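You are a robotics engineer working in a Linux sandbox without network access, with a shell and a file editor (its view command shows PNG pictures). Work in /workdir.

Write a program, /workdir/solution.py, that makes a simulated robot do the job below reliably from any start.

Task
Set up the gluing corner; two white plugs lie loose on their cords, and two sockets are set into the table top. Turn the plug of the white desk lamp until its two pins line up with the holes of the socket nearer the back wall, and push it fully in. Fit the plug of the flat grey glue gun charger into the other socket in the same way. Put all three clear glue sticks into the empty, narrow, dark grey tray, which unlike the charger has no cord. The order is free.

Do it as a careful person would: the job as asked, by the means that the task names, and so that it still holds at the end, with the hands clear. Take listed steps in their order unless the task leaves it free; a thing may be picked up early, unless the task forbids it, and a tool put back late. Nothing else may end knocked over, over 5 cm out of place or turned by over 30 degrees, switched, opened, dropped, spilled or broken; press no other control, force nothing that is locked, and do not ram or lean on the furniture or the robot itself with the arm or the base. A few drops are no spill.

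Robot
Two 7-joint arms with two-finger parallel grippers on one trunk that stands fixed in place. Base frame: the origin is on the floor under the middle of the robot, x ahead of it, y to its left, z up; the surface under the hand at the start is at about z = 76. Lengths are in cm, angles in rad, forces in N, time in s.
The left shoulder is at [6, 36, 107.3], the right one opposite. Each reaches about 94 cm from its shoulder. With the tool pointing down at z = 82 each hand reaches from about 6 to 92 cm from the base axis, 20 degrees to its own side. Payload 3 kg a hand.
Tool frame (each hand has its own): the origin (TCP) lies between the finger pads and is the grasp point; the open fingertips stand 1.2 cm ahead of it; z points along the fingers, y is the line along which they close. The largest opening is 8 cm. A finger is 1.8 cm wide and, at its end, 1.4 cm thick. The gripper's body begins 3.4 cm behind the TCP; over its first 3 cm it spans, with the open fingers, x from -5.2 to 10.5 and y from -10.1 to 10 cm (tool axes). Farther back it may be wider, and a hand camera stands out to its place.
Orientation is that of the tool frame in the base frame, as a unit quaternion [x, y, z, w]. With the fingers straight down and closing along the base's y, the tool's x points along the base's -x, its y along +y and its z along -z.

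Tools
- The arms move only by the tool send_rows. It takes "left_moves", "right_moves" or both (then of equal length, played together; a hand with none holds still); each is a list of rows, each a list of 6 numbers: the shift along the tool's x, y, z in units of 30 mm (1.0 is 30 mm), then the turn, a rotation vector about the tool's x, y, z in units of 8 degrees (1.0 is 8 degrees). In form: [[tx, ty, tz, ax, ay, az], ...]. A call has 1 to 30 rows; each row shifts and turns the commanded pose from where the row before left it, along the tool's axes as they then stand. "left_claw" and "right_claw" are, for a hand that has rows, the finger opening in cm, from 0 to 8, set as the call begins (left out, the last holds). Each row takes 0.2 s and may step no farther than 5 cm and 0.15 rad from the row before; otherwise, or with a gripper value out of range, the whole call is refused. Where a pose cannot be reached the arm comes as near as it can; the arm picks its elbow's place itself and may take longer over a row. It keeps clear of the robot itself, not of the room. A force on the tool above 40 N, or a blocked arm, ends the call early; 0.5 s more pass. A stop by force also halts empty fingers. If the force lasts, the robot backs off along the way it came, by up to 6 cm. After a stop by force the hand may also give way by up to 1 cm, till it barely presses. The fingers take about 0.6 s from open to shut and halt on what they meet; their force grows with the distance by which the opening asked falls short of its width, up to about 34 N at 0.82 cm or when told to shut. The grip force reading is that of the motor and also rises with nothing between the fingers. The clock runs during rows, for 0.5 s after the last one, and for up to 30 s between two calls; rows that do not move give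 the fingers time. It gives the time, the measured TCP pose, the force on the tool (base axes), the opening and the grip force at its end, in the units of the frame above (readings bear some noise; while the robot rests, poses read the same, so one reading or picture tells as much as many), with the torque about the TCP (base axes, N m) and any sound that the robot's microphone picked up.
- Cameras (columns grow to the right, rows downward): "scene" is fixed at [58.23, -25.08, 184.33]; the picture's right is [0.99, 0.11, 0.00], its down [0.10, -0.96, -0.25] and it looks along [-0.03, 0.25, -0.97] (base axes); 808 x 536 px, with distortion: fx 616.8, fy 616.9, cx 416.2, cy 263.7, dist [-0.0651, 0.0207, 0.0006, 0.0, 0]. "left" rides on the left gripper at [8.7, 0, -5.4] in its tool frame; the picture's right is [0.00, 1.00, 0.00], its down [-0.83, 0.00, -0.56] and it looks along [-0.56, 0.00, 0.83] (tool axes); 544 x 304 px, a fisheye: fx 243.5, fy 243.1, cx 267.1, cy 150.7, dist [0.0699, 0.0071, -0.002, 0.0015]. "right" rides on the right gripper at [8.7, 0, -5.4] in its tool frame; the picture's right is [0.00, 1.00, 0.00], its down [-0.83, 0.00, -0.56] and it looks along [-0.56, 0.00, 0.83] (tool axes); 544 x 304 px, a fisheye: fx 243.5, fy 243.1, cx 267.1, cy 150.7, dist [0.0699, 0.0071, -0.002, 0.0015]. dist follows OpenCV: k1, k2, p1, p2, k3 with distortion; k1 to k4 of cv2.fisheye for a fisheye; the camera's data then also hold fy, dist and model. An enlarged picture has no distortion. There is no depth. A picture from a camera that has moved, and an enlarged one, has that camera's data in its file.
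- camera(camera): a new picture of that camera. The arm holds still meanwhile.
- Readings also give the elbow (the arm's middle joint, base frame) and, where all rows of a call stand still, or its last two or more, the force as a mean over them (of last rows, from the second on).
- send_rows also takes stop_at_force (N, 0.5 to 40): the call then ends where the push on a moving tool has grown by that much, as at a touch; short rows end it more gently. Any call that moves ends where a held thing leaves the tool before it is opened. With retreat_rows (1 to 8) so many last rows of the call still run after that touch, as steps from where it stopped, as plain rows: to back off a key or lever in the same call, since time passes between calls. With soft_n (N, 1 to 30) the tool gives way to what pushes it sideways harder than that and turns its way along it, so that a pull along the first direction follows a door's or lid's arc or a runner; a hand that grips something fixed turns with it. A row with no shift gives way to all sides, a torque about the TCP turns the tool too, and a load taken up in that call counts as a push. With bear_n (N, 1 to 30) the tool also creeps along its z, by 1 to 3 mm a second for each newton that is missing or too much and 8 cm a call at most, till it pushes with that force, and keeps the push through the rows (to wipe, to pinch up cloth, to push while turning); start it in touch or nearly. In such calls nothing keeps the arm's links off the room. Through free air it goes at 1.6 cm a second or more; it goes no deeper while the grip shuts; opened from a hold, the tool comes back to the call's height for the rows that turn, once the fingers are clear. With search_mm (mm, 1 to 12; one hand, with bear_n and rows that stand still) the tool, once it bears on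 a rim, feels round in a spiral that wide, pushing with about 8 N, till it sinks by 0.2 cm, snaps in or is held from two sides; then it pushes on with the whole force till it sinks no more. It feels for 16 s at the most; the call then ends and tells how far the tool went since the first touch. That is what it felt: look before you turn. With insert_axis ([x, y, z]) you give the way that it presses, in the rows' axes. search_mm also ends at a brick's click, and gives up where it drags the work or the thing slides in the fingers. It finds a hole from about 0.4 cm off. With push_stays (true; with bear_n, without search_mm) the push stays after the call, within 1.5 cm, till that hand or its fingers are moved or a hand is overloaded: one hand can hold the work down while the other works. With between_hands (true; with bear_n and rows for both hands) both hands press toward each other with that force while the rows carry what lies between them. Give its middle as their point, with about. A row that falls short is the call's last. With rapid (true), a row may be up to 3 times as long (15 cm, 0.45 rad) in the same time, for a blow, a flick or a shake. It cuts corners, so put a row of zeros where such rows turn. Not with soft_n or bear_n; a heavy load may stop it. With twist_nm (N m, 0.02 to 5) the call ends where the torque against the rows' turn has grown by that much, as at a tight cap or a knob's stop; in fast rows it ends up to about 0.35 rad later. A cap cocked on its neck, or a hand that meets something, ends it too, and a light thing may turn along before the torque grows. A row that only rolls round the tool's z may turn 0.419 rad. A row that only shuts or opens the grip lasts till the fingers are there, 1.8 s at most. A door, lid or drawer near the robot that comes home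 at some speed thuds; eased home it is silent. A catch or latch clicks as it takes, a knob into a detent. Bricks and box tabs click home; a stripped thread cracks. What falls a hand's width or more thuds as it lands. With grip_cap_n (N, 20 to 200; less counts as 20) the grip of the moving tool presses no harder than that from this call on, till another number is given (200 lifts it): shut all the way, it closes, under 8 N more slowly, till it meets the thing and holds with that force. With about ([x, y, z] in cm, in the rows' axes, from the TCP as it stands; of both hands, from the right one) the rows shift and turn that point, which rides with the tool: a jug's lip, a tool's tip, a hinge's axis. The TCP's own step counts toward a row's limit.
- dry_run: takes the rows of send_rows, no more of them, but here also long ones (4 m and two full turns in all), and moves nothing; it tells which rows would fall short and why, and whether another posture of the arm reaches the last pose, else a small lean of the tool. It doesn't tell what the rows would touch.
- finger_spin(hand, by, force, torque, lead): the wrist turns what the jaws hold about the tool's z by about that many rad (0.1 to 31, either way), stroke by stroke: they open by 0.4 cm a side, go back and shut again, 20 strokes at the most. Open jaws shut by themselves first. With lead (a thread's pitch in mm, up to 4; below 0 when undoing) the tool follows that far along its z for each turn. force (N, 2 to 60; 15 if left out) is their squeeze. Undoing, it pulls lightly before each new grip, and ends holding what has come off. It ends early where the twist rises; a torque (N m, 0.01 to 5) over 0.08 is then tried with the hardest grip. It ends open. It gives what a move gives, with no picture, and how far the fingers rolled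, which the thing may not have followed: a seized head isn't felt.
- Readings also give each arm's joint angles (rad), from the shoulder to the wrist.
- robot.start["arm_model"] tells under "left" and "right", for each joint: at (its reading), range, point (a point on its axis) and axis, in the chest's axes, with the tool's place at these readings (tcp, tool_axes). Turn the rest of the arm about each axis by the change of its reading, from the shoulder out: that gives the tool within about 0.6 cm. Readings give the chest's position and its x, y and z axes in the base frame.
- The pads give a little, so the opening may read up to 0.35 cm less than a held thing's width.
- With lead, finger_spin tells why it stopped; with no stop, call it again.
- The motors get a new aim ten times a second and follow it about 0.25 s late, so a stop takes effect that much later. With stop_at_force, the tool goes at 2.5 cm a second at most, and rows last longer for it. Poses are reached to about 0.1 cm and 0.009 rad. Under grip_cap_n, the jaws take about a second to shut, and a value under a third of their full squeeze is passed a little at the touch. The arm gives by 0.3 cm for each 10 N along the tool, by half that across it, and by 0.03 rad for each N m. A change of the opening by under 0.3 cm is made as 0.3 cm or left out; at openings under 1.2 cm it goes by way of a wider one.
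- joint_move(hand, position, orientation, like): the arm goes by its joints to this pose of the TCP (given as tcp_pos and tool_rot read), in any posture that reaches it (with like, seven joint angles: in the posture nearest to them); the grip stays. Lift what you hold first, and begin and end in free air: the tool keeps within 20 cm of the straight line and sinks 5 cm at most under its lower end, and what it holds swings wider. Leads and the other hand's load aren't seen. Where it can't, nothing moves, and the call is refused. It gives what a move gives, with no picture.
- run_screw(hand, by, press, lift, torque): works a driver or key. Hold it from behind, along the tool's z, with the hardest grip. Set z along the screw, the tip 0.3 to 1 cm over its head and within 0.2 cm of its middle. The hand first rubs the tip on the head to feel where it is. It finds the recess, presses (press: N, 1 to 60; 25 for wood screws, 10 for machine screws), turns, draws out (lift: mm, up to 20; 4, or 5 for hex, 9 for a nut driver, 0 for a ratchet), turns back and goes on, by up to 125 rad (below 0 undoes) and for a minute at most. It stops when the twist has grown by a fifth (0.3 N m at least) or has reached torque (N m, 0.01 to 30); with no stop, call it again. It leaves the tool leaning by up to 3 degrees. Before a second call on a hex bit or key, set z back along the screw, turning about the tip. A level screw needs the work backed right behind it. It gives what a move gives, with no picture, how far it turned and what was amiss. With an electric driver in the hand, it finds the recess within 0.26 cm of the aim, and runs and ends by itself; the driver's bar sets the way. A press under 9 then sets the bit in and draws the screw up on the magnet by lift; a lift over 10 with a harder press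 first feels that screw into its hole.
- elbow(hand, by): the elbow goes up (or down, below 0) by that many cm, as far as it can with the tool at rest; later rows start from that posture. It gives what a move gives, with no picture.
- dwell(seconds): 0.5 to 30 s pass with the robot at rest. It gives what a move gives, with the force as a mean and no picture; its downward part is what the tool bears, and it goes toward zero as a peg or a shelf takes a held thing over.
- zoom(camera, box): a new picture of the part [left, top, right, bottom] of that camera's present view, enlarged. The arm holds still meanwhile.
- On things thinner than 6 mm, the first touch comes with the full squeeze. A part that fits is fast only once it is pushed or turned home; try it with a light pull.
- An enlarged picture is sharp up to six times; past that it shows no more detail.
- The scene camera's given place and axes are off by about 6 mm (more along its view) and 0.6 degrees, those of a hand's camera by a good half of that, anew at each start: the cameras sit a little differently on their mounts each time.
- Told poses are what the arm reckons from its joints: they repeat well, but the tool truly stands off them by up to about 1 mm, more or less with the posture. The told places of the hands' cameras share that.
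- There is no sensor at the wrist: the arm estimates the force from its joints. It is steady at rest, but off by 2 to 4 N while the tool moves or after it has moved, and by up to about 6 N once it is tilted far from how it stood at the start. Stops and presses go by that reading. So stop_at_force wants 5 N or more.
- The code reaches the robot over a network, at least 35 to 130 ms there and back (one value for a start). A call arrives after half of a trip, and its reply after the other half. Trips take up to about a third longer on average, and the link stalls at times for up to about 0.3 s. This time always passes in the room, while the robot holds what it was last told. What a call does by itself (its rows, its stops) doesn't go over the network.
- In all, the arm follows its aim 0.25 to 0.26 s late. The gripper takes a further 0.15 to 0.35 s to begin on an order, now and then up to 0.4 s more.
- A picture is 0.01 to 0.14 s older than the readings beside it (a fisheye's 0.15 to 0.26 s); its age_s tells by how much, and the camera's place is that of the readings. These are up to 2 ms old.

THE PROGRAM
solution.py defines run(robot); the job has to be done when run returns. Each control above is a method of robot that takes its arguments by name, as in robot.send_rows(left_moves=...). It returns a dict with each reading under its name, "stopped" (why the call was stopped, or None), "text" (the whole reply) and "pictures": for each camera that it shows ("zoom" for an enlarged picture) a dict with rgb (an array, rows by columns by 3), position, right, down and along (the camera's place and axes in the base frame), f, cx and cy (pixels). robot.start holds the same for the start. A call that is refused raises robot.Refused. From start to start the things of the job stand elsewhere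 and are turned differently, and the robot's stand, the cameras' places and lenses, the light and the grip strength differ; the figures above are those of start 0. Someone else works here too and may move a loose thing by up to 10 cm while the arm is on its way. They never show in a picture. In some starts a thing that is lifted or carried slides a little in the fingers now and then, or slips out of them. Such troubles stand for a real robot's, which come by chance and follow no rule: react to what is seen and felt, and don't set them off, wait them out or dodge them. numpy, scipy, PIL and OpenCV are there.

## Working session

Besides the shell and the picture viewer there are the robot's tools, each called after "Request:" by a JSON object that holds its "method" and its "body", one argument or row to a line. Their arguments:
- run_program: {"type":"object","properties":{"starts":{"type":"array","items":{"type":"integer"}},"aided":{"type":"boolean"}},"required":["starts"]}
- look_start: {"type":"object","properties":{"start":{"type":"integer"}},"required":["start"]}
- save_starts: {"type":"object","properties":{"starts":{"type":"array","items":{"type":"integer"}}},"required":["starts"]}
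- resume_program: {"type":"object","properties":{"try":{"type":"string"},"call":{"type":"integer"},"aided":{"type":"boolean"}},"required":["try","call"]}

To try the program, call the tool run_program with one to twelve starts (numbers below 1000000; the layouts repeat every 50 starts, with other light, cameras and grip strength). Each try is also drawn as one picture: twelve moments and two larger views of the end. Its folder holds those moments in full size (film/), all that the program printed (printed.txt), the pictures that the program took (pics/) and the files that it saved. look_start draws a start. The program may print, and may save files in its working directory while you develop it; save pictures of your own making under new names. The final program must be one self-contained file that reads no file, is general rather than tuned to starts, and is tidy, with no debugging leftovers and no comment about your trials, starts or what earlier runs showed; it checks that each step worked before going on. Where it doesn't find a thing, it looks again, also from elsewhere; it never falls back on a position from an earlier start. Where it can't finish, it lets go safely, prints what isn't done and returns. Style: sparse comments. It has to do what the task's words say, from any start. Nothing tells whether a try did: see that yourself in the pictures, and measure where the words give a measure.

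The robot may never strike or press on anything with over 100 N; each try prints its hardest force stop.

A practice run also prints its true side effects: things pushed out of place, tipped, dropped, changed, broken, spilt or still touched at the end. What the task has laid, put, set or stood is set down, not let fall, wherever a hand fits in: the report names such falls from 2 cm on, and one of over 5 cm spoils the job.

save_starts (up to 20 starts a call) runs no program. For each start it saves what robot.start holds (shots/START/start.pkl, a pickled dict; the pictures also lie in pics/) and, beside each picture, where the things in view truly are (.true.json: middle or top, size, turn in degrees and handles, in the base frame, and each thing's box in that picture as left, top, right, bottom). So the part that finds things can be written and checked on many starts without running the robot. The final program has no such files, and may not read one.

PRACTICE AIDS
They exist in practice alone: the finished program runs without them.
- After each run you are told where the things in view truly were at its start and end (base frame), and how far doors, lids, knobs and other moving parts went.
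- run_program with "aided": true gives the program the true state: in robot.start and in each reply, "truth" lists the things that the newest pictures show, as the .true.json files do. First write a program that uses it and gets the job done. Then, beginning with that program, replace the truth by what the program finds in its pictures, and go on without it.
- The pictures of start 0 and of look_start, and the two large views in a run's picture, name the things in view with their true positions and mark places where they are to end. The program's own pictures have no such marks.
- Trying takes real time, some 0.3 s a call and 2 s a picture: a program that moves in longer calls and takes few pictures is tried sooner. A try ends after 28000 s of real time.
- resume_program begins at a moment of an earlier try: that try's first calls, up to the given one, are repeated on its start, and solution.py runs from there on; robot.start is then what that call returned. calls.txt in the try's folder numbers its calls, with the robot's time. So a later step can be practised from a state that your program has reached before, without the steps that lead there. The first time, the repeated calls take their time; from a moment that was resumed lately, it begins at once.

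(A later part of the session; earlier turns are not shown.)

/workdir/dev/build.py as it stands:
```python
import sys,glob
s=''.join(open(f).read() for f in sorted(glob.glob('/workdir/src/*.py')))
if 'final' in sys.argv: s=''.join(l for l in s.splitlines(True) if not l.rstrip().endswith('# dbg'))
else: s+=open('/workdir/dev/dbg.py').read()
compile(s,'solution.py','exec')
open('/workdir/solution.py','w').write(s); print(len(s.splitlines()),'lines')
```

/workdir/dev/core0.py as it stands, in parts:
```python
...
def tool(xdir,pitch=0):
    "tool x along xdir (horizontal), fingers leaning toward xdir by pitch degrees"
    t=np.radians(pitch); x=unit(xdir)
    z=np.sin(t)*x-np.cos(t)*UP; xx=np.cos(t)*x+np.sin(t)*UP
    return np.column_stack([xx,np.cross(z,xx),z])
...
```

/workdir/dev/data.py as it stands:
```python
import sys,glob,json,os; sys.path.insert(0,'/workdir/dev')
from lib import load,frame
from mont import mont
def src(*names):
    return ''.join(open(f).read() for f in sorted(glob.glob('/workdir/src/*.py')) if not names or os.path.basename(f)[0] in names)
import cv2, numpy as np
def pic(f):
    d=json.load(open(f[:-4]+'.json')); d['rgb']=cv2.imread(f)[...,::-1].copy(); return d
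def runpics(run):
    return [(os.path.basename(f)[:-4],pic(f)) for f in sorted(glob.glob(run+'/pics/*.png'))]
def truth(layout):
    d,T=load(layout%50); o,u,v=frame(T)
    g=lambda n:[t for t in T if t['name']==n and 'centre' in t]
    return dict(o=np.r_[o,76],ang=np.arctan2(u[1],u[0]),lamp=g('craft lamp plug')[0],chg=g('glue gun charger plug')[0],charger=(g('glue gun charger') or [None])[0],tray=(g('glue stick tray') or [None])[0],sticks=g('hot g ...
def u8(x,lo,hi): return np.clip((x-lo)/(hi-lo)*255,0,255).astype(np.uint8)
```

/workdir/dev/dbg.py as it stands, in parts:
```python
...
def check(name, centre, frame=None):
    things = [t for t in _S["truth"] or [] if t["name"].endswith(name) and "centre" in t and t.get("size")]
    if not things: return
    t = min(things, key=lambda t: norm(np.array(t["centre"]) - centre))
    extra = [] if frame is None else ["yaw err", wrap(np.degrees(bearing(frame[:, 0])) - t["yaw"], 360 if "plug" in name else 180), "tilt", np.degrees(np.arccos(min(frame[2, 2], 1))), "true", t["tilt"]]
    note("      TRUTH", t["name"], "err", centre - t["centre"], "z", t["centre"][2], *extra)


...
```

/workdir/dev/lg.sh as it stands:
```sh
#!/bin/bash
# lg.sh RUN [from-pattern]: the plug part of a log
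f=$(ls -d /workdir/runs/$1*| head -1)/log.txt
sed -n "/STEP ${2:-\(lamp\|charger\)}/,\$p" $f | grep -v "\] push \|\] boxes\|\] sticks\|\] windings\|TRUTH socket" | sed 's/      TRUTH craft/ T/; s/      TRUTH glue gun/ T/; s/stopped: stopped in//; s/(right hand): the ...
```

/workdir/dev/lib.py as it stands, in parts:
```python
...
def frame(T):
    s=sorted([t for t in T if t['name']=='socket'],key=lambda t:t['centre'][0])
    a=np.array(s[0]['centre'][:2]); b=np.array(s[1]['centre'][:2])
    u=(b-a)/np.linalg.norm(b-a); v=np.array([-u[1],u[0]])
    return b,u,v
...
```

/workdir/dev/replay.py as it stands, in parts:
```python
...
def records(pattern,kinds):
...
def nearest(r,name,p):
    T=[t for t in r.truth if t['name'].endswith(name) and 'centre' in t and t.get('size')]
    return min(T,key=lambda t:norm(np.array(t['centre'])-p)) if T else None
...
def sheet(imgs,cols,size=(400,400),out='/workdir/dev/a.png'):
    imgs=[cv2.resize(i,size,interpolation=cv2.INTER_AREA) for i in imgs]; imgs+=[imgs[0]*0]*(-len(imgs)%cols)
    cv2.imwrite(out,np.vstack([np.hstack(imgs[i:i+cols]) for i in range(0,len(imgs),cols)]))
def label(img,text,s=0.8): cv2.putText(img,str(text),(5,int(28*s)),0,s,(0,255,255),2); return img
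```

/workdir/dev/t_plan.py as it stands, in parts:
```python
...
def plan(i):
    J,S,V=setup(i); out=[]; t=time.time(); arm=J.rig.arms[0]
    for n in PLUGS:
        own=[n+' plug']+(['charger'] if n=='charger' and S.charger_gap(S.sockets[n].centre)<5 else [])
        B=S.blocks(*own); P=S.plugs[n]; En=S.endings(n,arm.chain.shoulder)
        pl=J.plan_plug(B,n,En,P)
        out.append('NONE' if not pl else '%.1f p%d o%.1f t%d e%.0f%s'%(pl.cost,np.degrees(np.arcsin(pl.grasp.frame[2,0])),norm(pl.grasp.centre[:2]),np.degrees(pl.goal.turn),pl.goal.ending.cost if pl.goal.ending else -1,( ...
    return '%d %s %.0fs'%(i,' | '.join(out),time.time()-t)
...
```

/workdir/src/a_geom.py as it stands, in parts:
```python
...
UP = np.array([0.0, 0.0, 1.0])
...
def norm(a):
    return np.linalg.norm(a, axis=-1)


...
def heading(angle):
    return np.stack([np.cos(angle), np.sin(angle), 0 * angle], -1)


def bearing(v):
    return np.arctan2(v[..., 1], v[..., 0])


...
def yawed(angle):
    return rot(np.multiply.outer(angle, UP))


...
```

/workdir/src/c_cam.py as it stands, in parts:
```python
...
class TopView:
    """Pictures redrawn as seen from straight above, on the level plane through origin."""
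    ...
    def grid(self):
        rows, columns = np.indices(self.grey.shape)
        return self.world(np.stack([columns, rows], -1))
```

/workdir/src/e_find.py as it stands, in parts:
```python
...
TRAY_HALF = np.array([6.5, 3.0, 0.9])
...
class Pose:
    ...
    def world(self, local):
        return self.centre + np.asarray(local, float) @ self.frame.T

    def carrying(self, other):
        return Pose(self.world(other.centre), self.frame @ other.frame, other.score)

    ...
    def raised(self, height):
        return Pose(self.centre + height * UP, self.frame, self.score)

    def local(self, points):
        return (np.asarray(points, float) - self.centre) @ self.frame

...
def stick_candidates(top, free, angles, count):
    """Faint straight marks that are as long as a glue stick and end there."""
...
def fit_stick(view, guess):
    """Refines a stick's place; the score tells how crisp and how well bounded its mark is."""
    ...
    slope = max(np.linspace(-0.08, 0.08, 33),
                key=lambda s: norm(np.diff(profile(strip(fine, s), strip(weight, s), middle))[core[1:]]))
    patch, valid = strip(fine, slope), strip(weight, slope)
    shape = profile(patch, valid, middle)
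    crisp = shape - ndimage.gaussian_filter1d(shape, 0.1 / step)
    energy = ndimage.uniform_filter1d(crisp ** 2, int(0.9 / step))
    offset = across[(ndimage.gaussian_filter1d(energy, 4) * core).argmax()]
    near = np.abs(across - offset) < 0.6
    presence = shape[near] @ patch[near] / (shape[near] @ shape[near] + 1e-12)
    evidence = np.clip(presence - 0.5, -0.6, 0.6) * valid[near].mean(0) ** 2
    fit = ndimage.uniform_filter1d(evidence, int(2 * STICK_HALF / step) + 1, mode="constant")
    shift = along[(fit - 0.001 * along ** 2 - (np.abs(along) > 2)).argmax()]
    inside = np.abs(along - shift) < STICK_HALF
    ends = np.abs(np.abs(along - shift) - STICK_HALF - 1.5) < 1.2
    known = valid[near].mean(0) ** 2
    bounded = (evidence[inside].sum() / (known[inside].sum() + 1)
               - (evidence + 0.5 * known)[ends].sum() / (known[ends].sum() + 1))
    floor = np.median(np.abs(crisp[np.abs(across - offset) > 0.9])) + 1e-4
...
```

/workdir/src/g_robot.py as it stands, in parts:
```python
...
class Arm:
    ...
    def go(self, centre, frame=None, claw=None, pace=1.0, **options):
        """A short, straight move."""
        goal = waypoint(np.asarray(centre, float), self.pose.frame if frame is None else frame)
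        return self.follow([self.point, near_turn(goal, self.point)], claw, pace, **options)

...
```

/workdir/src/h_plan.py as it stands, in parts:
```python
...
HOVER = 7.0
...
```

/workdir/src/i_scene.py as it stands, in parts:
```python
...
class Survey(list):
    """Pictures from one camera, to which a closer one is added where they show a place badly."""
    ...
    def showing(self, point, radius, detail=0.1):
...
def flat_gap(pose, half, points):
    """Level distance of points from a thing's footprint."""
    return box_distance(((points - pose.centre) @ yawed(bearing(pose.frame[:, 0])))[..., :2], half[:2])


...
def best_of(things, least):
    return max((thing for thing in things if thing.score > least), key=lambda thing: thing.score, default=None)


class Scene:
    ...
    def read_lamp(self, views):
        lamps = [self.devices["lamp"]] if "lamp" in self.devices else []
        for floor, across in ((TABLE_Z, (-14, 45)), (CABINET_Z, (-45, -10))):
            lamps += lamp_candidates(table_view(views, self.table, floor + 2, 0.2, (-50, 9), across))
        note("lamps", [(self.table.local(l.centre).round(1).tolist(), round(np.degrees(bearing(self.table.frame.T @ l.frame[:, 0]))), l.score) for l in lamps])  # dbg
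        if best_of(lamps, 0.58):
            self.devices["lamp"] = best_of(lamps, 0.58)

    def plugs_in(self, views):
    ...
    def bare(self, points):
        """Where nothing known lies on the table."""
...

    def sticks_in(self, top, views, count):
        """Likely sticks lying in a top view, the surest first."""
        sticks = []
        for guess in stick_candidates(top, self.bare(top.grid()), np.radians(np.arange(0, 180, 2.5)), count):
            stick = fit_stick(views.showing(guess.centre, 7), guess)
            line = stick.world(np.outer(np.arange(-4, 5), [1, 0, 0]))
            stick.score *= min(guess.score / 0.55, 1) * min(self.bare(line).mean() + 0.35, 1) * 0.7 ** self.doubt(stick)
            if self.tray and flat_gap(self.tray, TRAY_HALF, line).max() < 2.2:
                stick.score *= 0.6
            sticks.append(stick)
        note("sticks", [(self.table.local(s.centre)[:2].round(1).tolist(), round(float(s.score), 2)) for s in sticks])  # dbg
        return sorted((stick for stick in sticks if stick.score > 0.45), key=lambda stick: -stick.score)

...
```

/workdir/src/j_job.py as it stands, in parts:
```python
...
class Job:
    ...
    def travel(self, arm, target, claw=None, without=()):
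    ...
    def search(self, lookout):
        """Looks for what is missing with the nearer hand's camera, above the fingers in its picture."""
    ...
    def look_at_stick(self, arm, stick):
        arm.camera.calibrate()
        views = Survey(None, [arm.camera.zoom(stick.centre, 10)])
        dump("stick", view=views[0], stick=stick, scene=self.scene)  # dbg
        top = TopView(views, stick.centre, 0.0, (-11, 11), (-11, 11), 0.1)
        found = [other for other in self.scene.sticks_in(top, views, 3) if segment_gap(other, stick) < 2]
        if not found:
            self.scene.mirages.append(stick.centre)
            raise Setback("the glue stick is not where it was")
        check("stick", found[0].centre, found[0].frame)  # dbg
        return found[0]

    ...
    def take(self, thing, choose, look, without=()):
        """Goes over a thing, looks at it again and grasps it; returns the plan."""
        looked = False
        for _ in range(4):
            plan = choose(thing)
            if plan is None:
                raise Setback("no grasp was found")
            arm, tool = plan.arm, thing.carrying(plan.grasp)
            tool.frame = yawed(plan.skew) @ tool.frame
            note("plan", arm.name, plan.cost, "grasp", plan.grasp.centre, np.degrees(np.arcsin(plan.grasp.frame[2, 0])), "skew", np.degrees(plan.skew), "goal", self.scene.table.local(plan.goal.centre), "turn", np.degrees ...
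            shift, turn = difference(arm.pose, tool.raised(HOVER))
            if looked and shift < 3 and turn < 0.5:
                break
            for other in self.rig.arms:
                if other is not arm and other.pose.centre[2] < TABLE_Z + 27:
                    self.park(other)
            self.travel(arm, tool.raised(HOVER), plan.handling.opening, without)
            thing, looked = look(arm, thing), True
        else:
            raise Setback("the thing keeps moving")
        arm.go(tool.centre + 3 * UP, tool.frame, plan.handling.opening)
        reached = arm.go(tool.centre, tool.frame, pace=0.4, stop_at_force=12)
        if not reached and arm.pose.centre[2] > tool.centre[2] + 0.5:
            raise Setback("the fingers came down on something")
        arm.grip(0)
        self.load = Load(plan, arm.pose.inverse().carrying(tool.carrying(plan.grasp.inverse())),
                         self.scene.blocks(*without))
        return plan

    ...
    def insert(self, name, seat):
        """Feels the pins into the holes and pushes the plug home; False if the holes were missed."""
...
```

View /workdir/dev/a.png

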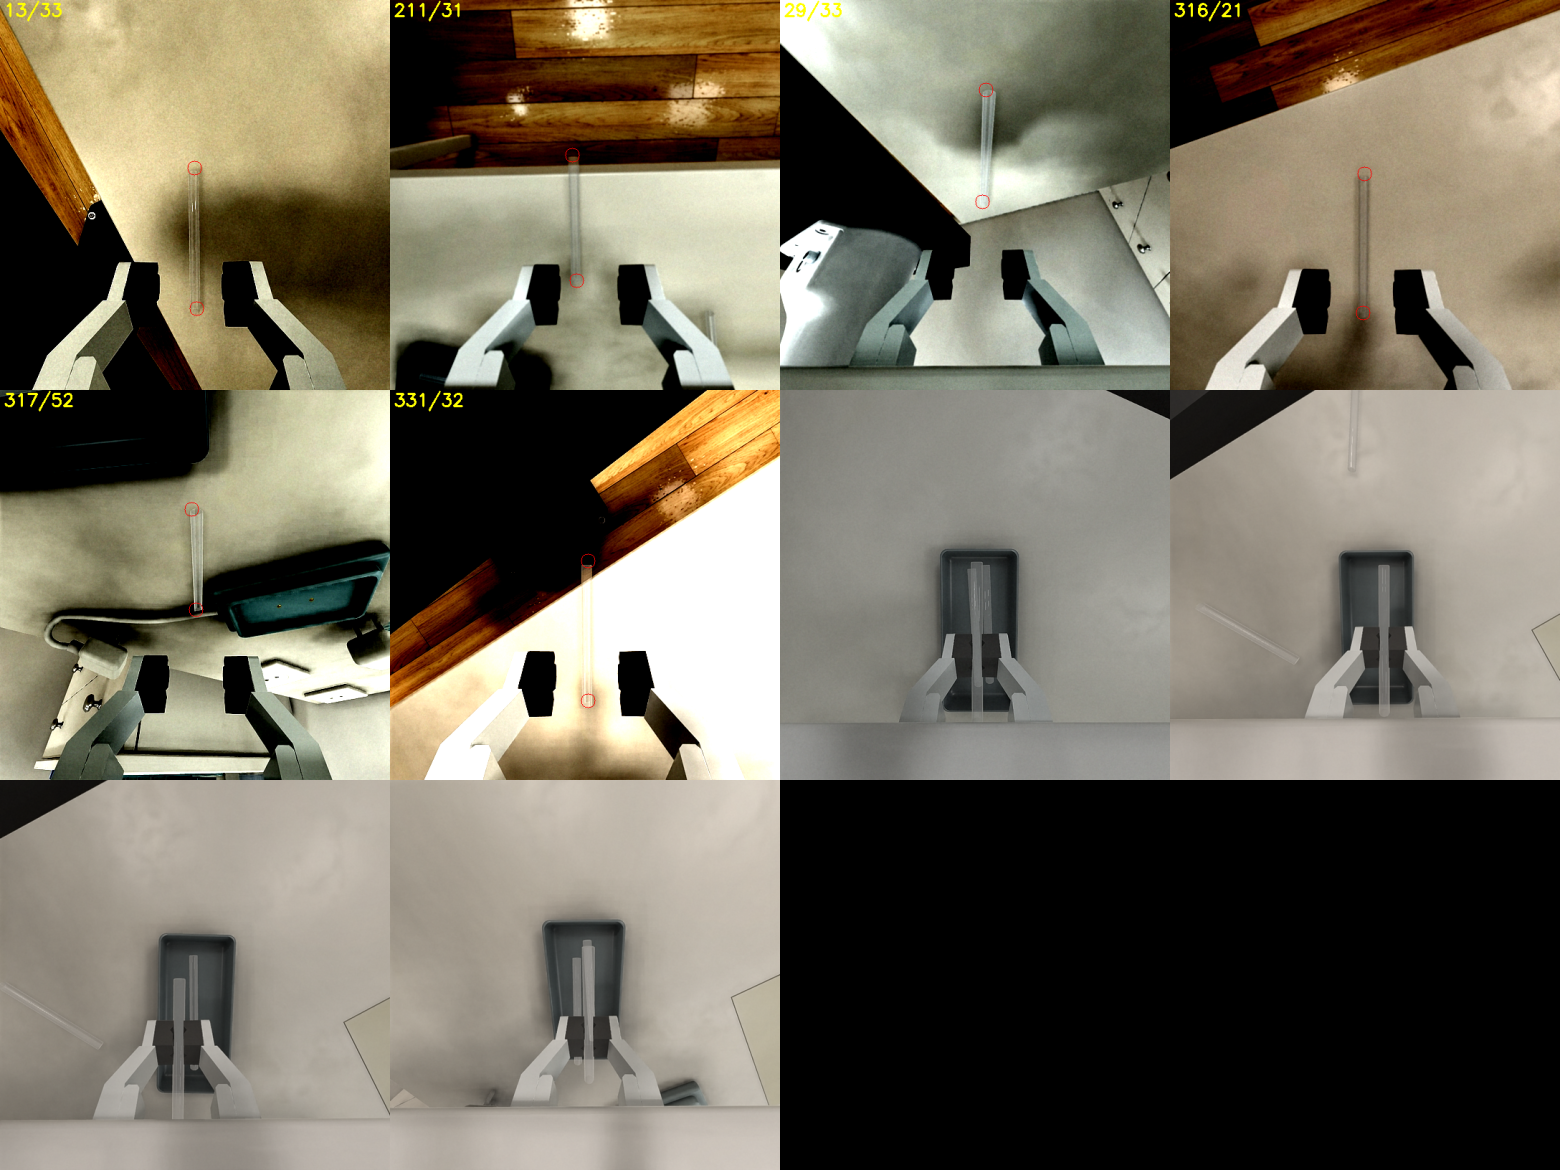

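```bash
cd /workdir/dev && cat > t_st2.py <<'E'
from replay import *
a=[];b=[]
for r in records('01[5-7]_*',['stick']):
    t=nearest(r,'stick',r.stick.centre); f=fit_stick(r.view,r.stick); e=(f.centre-t['centre'])@f.frame
    a.append(f.score)
    if f.score<0.7 or abs(e[0])>.6 or abs(e[1])>.45: print(r.start,r.n,'%.2f'%f.score,e)
    b+=[fit_stick(r.view,Pose(r.stick.world([0,s,0]),r.stick.frame)).score for s in (-5,5)]
print(np.percentile(a,[0,5,25,50]),np.percentile(b,[50,90,97,100]))
sl=[]
for r in records('01[2-7]_*',['tray']):
    p=r.tool.carrying(r.held); t=nearest(r,'stick',p.centre); e=(p.centre-t['centre'])@p.frame
    if norm(e)>0.7 or t['tilt']>6: print('held',r.start,r.n,e,t['tilt'])
imgs=[]
for r in records('017_*',['survey']):
    T=[np.array(t['centre']) for t in truth(r.start)['sticks']]
    for s in r.scene.sticks:
        if s.score>0.6 and min(norm(s.centre-t) for t in T)>3:
            top=TopView(r.views,s.centre,bearing(s.frame[:,0]),(-11,11),(-11,11),0.08); im=np.clip((top.rgb/np.median(top.rgb)-1)*400+128,0,255).astype(np.uint8)[...,::-1].copy(); imgs.append(label(im,'%d %.2f'%(r.start,s.score)))
r=list(records('017_start328',['survey']))[0]; top=TopView(r.views,[49.3,-.8,76.35],np.radians(36),(-11,11),(-11,11),0.08); imgs.append(np.clip((top.rgb/np.median(top.rgb)-1)*400+128,0,255).astype(np.uint8)[...,::-1].copy())
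sheet(imgs,6,(260,260))
E
python3 t_st2.py
```

```text
211 31 0.76 [ 1.7  -0.19  0.05]
24 199 0.68 [-0.2   0.08  0.05]
317 52 0.53 [-1.11  0.01  0.05]
331 32 0.90 [ 1.42 -0.07  0.05]
[0.53 0.76 1.   1.  ] [-0.53  0.18  0.35  1.  ]
held 331 37 [1.56 0.03 0.03] 1
```

View /workdir/dev/a.png

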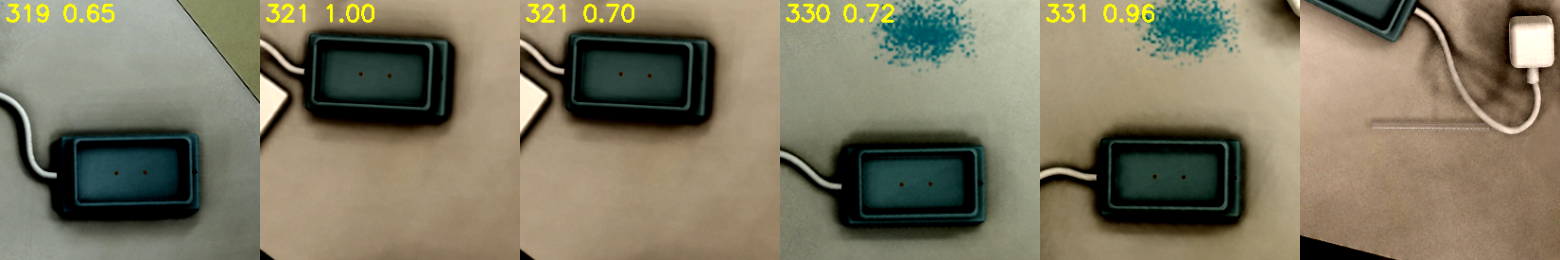

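```bash
cd /workdir && cat > /tmp/e6.py <<'E'
import sys; sys.path.insert(0,'dev'); from ed import *
sub(E,'''    presence = shape[near] @ patch[near] / (shape[near] @ shape[near] + 1e-12)
''','''    mark = (crisp + SOFT * shape)[near]
    presence = mark @ patch[near] / (mark @ shape[near] + 1e-12)
''')
E
python3 /tmp/e6.py; cd dev; cat > t_st3.py <<'E'
from replay import *
H_=list(records('01[5-7]_*',['stick'])); O=[r for r in records('01[67]_*',['survey']) if r.n<25]
for SOFT in (100,0.3,0.1,0):
    e=[];s=[];eo=[];so=[]
    for r in H_:
        t=nearest(r,'stick',r.stick.centre); f=fit_stick(r.view,r.stick); e.append(abs((f.centre-t['centre'])@f.frame[:,0])); s.append(f.score)
    for r in O:
        for t in truth(r.start)['sticks']:
            g=Pose(np.array(t['centre'])+0.7*heading(np.radians(t['yaw'])),yawed(np.radians(t['yaw']))); f=fit_stick(Survey(None,r.views).showing(g.centre,7),g); eo.append(abs((f.centre-t['centre'])@f.frame[:,0])); so.append(f.score)
    print(SOFT,np.sort(e)[-5:],np.sort(s)[:4],'| over',np.sort(eo)[-8:],np.sort(so)[:9])
E
python3 t_st3.py
```

```text
Traceback (most recent call last):
  File "/workdir/dev/t_st3.py", line 6, in <module>
    t=nearest(r,'stick',r.stick.centre); f=fit_stick(r.view,r.stick); e.append(abs((f.centre-t['centre'])@f.frame[:,0])); s.append(f.score)
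                                           ~~~~~~~~~^^^^^^^^^^^^^^^^
  File "<string>", line 830, in fit_stick
NameError: name 'SOFT' is not defined
```

```bash
cd /workdir/dev; sed -i 's/    e=\[\];s=\[\]/    fit_stick.__globals__["SOFT"]=SOFT; e=[];s=[]/' t_st3.py; python3 t_st3.py
```

```text
100 [0.44 0.46 1.11 1.42 1.7 ] [0.53 0.68 0.7  0.72] | over [0.5  0.55 0.6  0.75 0.8  0.8  0.85 1.1 ] [0.22 0.9  0.98 1.   1.   1.   1.   1.   1.  ]
0.3 [0.41 0.49 1.06 1.42 1.6 ] [0.55 0.69 0.73 0.74] | over [0.55 0.55 0.6  0.7  0.75 0.85 0.9  1.1 ] [0.25 0.9  1.   1.   1.   1.   1.   1.   1.  ]
0.1 [0.41 0.49 1.06 1.42 1.6 ] [0.55 0.65 0.71 0.77] | over [0.55 0.55 0.65 0.7  0.75 0.8  0.95 1.1 ] [0.36 0.9  0.94 1.   1.   1.   1.   1.   1.  ]
0 [0.49 0.52 1.01 1.42 1.55] [0.54 0.6  0.68 0.76] | over [0.55 0.6  0.65 0.7  0.7  0.75 1.   1.1 ] [0.49 0.87 0.9  0.99 1.   1.   1.   1.   1.  ]
```

```bash
cd /workdir && cat > /tmp/e7.py <<'E'
import sys; sys.path.insert(0,'dev'); from ed import *
sub(E,'''    mark = (crisp + SOFT * shape)[near]
    presence = mark @ patch[near] / (mark @ shape[near] + 1e-12)
''','''    presence = crisp[near] @ patch[near] / (crisp[near] @ shape[near] + 1e-12)
''')
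sub(I,'def sticks_in(self, top, views, count):','def sticks_in(self, top, views, count, known=()):')
sub(I,'for guess in stick_candidates(top, self.bare(top.grid()), np.radians(np.arange(0, 180, 2.5)), count):','for guess in (*known, *stick_candidates(top, self.bare(top.grid()), np.radians(np.arange(0, 180, 2.5)), count)):')
sub(I,'''            if self.tray and flat_gap(self.tray, TRAY_HALF, line).max() < 2.2:
                stick.score *= 0.6
''','''            if any(box and flat_gap(box, TRAY_HALF, line).max() < 2.4 for box in (self.tray, self.devices.get("charger"))):
                stick.score *= 0.5
''')
sub(J,'self.scene.sticks_in(top, views, 3) if','self.scene.sticks_in(top, views, 3, [stick]) if')
sub(J,'''        check("stick", found[0].centre, found[0].frame)  # dbg
''','''        along = found[0].local(stick.centre)[0]
        if 0.7 < abs(along) < 2:
            found[0].centre = found[0].world([along / 2, 0, 0])
        check("stick", found[0].centre, found[0].frame)  # dbg
''')
sub(J,'self.travel(arm, tool.raised(HOVER), plan.handling.opening, without)','self.travel(arm, tool.raised(HOVER), max(plan.handling.opening, 5.8), without)')
sub(J,'''        arm.go(tool.centre + 3 * UP, tool.frame, plan.handling.opening)''','''        arm.go(tool.centre + 3 * UP, tool.frame, plan.handling.opening, pace=0.5)''')
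sub(I,'''        lamps = [self.devices["lamp"]] if "lamp" in self.devices else []
''','''        lamps = []
''')
sub(I,'''        if best_of(lamps, 0.58):
            self.devices["lamp"] = best_of(lamps, 0.58)
''','''        lamp = best_of(lamps, 0.62)
        if lamp:
            self.devices["lamp"] = lamp
''')
E
python3 /tmp/e7.py; python3 dev/build.py
```

```text
2352 lines
```

Request:
{"method": "run_program", "body": {
  "starts": [319],
  "aided": true
}}

```text
start 319: the program ran to its end; ended at 240 s after 161 calls; force stops 0; side effects: none; picture: runs/018_start319/film.png
truly, at the start (base frame, cm): glue gun charger plug middle [77.1, -20.2, 78.1], turned -79.0 degrees; socket middle [69.0, -33.1, 75.8], turned -129.0 degrees; craft lamp plug middle [81.5, -34.3, 78.1], turned -68.0 degrees; socket middle [84.2, -45.2, 75.8], turned -129.0 degrees; hot glue stick middle [63.6, 14.2, 76.3], turned 28.0 degrees; glue stick tray top [51.5, 18.5, 76.2], turned -44.0 degrees; hot glue stick middle [30.8, -1.8, 76.3], turned 85.0 degrees; hot glue stick middle [55.8, 29.4, 76.3], turned 104.0 degrees; glue stick tray middle [51.5, 18.5, 76.9], turned -44.0 degrees; glue gun charger cord middle [69.5, -17.4, 77.0]; glue gun charger middle [63.5, -6.0, 77.0], turned -89.0 degrees; glue gun switch middle [82.4, 42.8, 89.1], slid to 0.0 (shut 0.0, open 0.7); glue gun trigger middle [81.2, 41.3, 83.6], slid to -0.0 (shut 0.0, open 0.8); silicone glue mat middle [82.9, 10.4, 76.1], turned -126.0 degrees; cordless glue gun middle [80.0, 39.9, 82.4], turned -129.0 degrees; polishing cloth middle [44.6, -59.8, 88.3], its own corners [[42.8, -41.6, 88.3], [26.9, -60.8, 88.3], [46.1, -77.1, 88.3], [62.0, -57.9, 88.4]], 100% lying open
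truly, at the end (base frame, cm): glue gun charger plug middle [69.0, -33.1, 77.2], turned -129.0 degrees; socket middle [69.0, -33.1, 75.8], turned -129.0 degrees; craft lamp plug middle [84.2, -45.2, 77.2], turned -129.0 degrees; socket middle [84.2, -45.2, 75.8], turned -129.0 degrees; hot glue stick middle [50.5, 17.5, 76.6], turned -44.0 degrees; glue stick tray top [51.5, 18.5, 76.2], turned -44.0 degrees; hot glue stick middle [51.5, 18.5, 76.5], turned 135.0 degrees; hot glue stick middle [50.5, 16.4, 76.6], turned 136.0 degrees; polishing cloth middle [44.6, -59.8, 88.3], its own corners [[42.8, -41.6, 88.3], [26.9, -60.8, 88.3], [46.1, -77.1, 88.3], [62.0, -57.9, 88.4]], 100% lying open; spray paint button middle [68.7, -62.3, 104.4], slid to -0.0 (shut 0.0, open 0.2); spray bottle middle [59.2, -72.6, 101.5], turned -129.0 degrees; silver spray paint middle [68.7, -62.3, 95.8], turned -129.0 degrees; acrylic ice crystal middle [47.7, -87.1, 104.5], turned -165.0 degrees; thread spool middle [47.8, -87.1, 98.6], turned 31.0 degrees; top craft chest drawer middle [34.3, -75.8, 74.9], slid to 0.0 (shut 0.0, open 34.3); second left findings cabinet drawer middle [50.0, -88.9, 105.5], slid to 0.0 (shut 0.0, open 12.5)
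truly, parts that move: glue gun switch slides from 0 (shut) to 7 (open) mm: 0 at the start, 0 to 0 on the way, 0 at the end; glue gun trigger slides from 0 (shut) to 8 (open) mm: -0 at the start, -0 to -0 on the way, -0 at the end; spray paint button slides from 0 (shut) to 2 (open) mm: -0 at the start, -0 to -0 on the way, -0 at the end; lamp key slides from 0 (shut) to 2 (open) mm: -0 at the start, -0 to -0 on the way, -0 at the end; top craft chest drawer slides from 0 (shut) to 343 (open) mm: 0 at the start, 0 to 0 on the way, 0 at the end; second left findings cabinet drawer slides from 0 (shut) to 125 (open) mm: 0 at the start, 0 to 0 on the way, 0 at the end
Setback (charger): the thing slipped or was held back
```

```bash
cd /workdir && dev/lg.sh '018_start319' '\(lamp\|charger\)' 175 | grep -v "lamps\|travel\|socket\|eased" | head -70
```

```text
[67 86s] STEP lamp
[67 86s] endings 4.88 ((118 8.30 8.30 [-4.47 3.41]) (-242 18.88 18.88 [-4.47 3.41]) (-62 4.88 4.88 [-4.47 3.41]) (298 16.40 16.40 [-4.47 3.41]))
[67 86s] plan right 0.62 grasp [0.00 0.00 0.70] -10.00 skew 0.00 goal [0.00 0.00 1.20] turn -61.73
[69 104s] plug seen [0.05 0.24 0.01] 0.52 4.33
[69 104s]  T lamp plug err [0.36 0.04 0.03] z 78.10 yaw err 0.42 tilt 4.33 true 4
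[69 104s] plan right 0.26 grasp [0.00 0.00 0.70] -10.00 skew 0.00 goal [0.00 0.00 1.20] turn -61.26
[73 110s] held [0.34 -0.05 0.57] was [0.11 -0.06 0.65] [-0.36 1.04 0.47] 0.45
[73 110s]  T lamp plug err [0.10 -0.02 0.05] z 78.10 yaw err 0.05 tilt 3.17 true 4
[75 112s] held [0.36 -0.03 0.62] was [0.34 -0.05 0.57] [0.44 -0.13 -0.18] 0.42
[75 112s]  T lamp plug err [0.01 0.01 -0.04] z 80.60 yaw err 0.11 tilt 3.27 true 4
[75 112s] carry cost 0.00 0.17 turn -60.95
[75 112s] seat tilt 0.00 via [nan nan nan]
[78 116s] held [0.39 -0.02 0.64] was [0.36 -0.03 0.62] [-0.11 -0.65 -0.25] 0.45
[78 116s]  T lamp plug err [-0.01 -0.10 -0.04] z 82.20 yaw err -0.43 tilt 0.57 true 1
[80 118s] held [0.36 0.00 0.59] was [0.39 -0.02 0.64] [0.15 0.80 -0.01] 0.42
[80 118s]  T lamp plug err [0.05 -0.08 0.00] z 80.60 yaw err 0.19 tilt 0.28 true 1
[83 124s] touch 0.69 [0.19 0.76 6.03]
[88 131s]    text: heard: snap
[90 132s] held [0.39 -0.04 0.57] was [0.36 0.00 0.59] [0.06 0.61 0.00] 0.46
[90 132s]  T lamp plug err [0.02 -0.10 -0.05] z 77.20 yaw err 0.04 tilt 0.66 true 1
[90 132s] end 1.90 [5.47 -2.21 5.25] True
[100 141s] plugs (((-0.00 -0.00) 1.00 8.10 -72.90 20.00 19.50) ((-21.00 15.00) 0.91 -13.50 -1.60 12.50 17.00) ((-3.00 2.00) 0.65 -16.10 -99.60 21.50 18.00) ((4.00 -6.00) 0.63 
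[100 141s]  T lamp plug err [0.00 -0.16 -0.05] z 77.20 yaw err 0.16 tilt 0.00 true 0
[100 141s]  T charger plug err [0.35 -0.24 0.04] z 78.10 yaw err -0.62 tilt 6.87 true 7
[103 141s] STEP charger
[103 141s] endings 0.85 ((131 17.95 17.95 [-20.34 7.50]) (-229 6.22 6.22 [-20.34 7.50]) (-49 0.85 0.85 [-20.34 7.50]) (311 63.05 31.64 [-13.00 11.26]))
[103 141s] plan right 0.64 grasp [0.00 0.00 0.70] 0.00 skew 0.00 goal [-19.50 0.00 1.20] turn -49.21
[105 158s] plug seen [-0.15 0.19 -0.12] 0.55 8.24
[105 158s]  T charger plug err [0.22 -0.03 -0.08] z 78.10 yaw err -0.22 tilt 8.24 true 7
[105 158s] plan right 0.17 grasp [0.00 0.00 0.70] 0.00 skew 0.00 goal [-19.50 0.00 1.20] turn -49.62
[109 165s] held [0.07 -0.01 0.54] was [-0.05 0.04 0.64] [-0.27 1.90 1.07] 0.47
[109 165s]  T charger plug err [0.06 -0.02 0.00] z 78.10 yaw err -0.25 tilt 6.35 true 7
[111 167s] held [0.09 -0.03 0.54] was [0.07 -0.01 0.54] [-0.08 -0.49 -0.23] 0.49
[111 167s]  T charger plug err [0.08 -0.05 -0.02] z 80.60 yaw err -0.01 tilt 6.84 true 8
[111 167s] carry cost 0.00 0.13 turn -48.77
[111 167s] seat tilt 0.00 via [nan nan nan]
[112 170s]     row 10 (right hand): the held thing left the tool; the commanded pose is now the measured one
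[112 170s] SETBACK the thing slipped or was held back
[120 175s] plugs (((-0.00 -0.00) 1.00 7.90 -63.20 20.00 18.00) ((-20.00 8.00) 0.91 -13.40 -6.40 11.50 17.00) ((-3.00 2.00) 0.66 -16.80 -102.50 18.50 19.00))
[120 175s]  T lamp plug err [0.00 -0.16 -0.05] z 77.20 yaw err 0.16 tilt 0.00 true 0
[120 175s]  T charger plug err [0.25 -0.24 -0.01] z 78.20 yaw err -0.38 tilt 8.10 true 8
[125 175s] STEP charger
[125 175s] endings 0.45 ((158 19.64 19.64 [-19.69 3.91]) (-202 5.34 5.34 [-19.69 3.91]) (-22 0.45 0.45 [-19.69 3.91]) (338 61.49 33.42 [-19.50 19.00]))
[125 175s] plan right 0.52 grasp [0.00 0.00 0.70] -10.00 skew 0.00 goal [-19.50 0.00 1.20] turn -22.46
[127 194s] plug seen [-0.16 0.11 -0.14] 0.48 13.48
[127 194s]  T charger plug err [0.18 -0.16 -0.13] z 78.20 yaw err -1.20 tilt 13.48 true 8
[127 194s] plan right 0.20 grasp [0.00 0.00 0.70] -10.00 skew 0.00 goal [-19.50 0.00 1.20] turn -21.64
[131 200s] held [0.17 -0.03 0.62] was [0.10 0.04 0.74] [0.62 6.15 -0.54] 0.47
[131 200s]  T charger plug err [0.07 -0.03 0.03] z 78.10 yaw err -0.91 tilt 7.00 true 8
[133 202s] held [0.17 -0.05 0.64] was [0.17 -0.03 0.62] [-0.04 -0.21 -0.41] 0.46
[133 202s]  T charger plug err [0.03 -0.05 -0.03] z 80.70 yaw err -0.52 tilt 7.22 true 8
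[133 202s] carry cost 0.00 0.08 turn -22.54
[133 202s] seat tilt 0.00 via [nan nan nan]
[136 205s] held [0.19 -0.02 0.63] was [0.17 -0.05 0.64] [0.28 0.62 0.04] 0.42
[136 205s]  T charger plug err [-0.01 -0.00 0.03] z 82.10 yaw err -0.01 tilt 0.63 true 1
[138 207s] held [0.19 -0.02 0.64] was [0.19 -0.02 0.63] [-0.06 -0.13 0.08] 0.40
[138 207s]  T charger plug err [0.01 -0.10 -0.05] z 80.60 yaw err -0.04 tilt 0.51 true 1
[141 213s] touch 0.74 [-3.14 1.08 8.81]
[145 218s]    text: heard: snap
[147 220s] held [0.18 -0.05 0.59] was [0.19 -0.02 0.64] [0.15 0.36 1.24] 0.45
[147 220s]  T charger plug err [-0.01 -0.09 -0.03] z 77.20 yaw err -0.84 tilt 0.71 true 1
[147 220s] end 1.88 [3.22 1.01 9.04] True
[156 227s] plugs (((-0.00 -0.00) 1.00 101.50 -49.90 20.00 19.00) ((-20.00 -0.00) 1.00 -27.40 97.10 12.50 16.50) ((-3.00 2.00) 0.66 -16.80 -91.30 19.00 11.50))
[156 227s]  T lamp plug err [0.00 -0.16 -0.05] z 77.20 yaw err 0.16 tilt 0.00 true 0
[156 227s]  T charger plug err [0.01 -0.10 -0.05] z 77.20 yaw err 0.16 tilt 0.00 true 1
```

```bash
cd /workdir && ls && wc -l src/*.py && cat dev/lg.sh && ls runs 2>/dev/null | tail -5; ls -d */ | head -30
```

```text
dev
pics
runs
shots
solution.py
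src
start0
    89 src/a_geom.py
    89 src/b_kin.py
   118 src/c_cam.py
   157 src/d_fit.py
   393 src/e_find.py
   125 src/f_cord.py
   211 src/g_robot.py
   283 src/h_plan.py
   257 src/i_scene.py
   580 src/j_job.py
  2302 total
#!/bin/bash
# lg.sh RUN [from-pattern]: the plug part of a log
f=$(ls -d /workdir/runs/$1*| head -1)/log.txt
sed -n "/STEP ${2:-\(lamp\|charger\)}/,\$p" $f | grep -v "\] push \|\] boxes\|\] sticks\|\] windings\|TRUTH socket" | sed 's/      TRUTH craft/ T/; s/      TRUTH glue gun/ T/; s/stopped: stopped in//; s/(right hand): the force on the tool//' | cut -c1-${3:-150}
017_start326
017_start328
017_start330
017_start331
018_start319
dev/
pics/
runs/
shots/
src/
start0/
```

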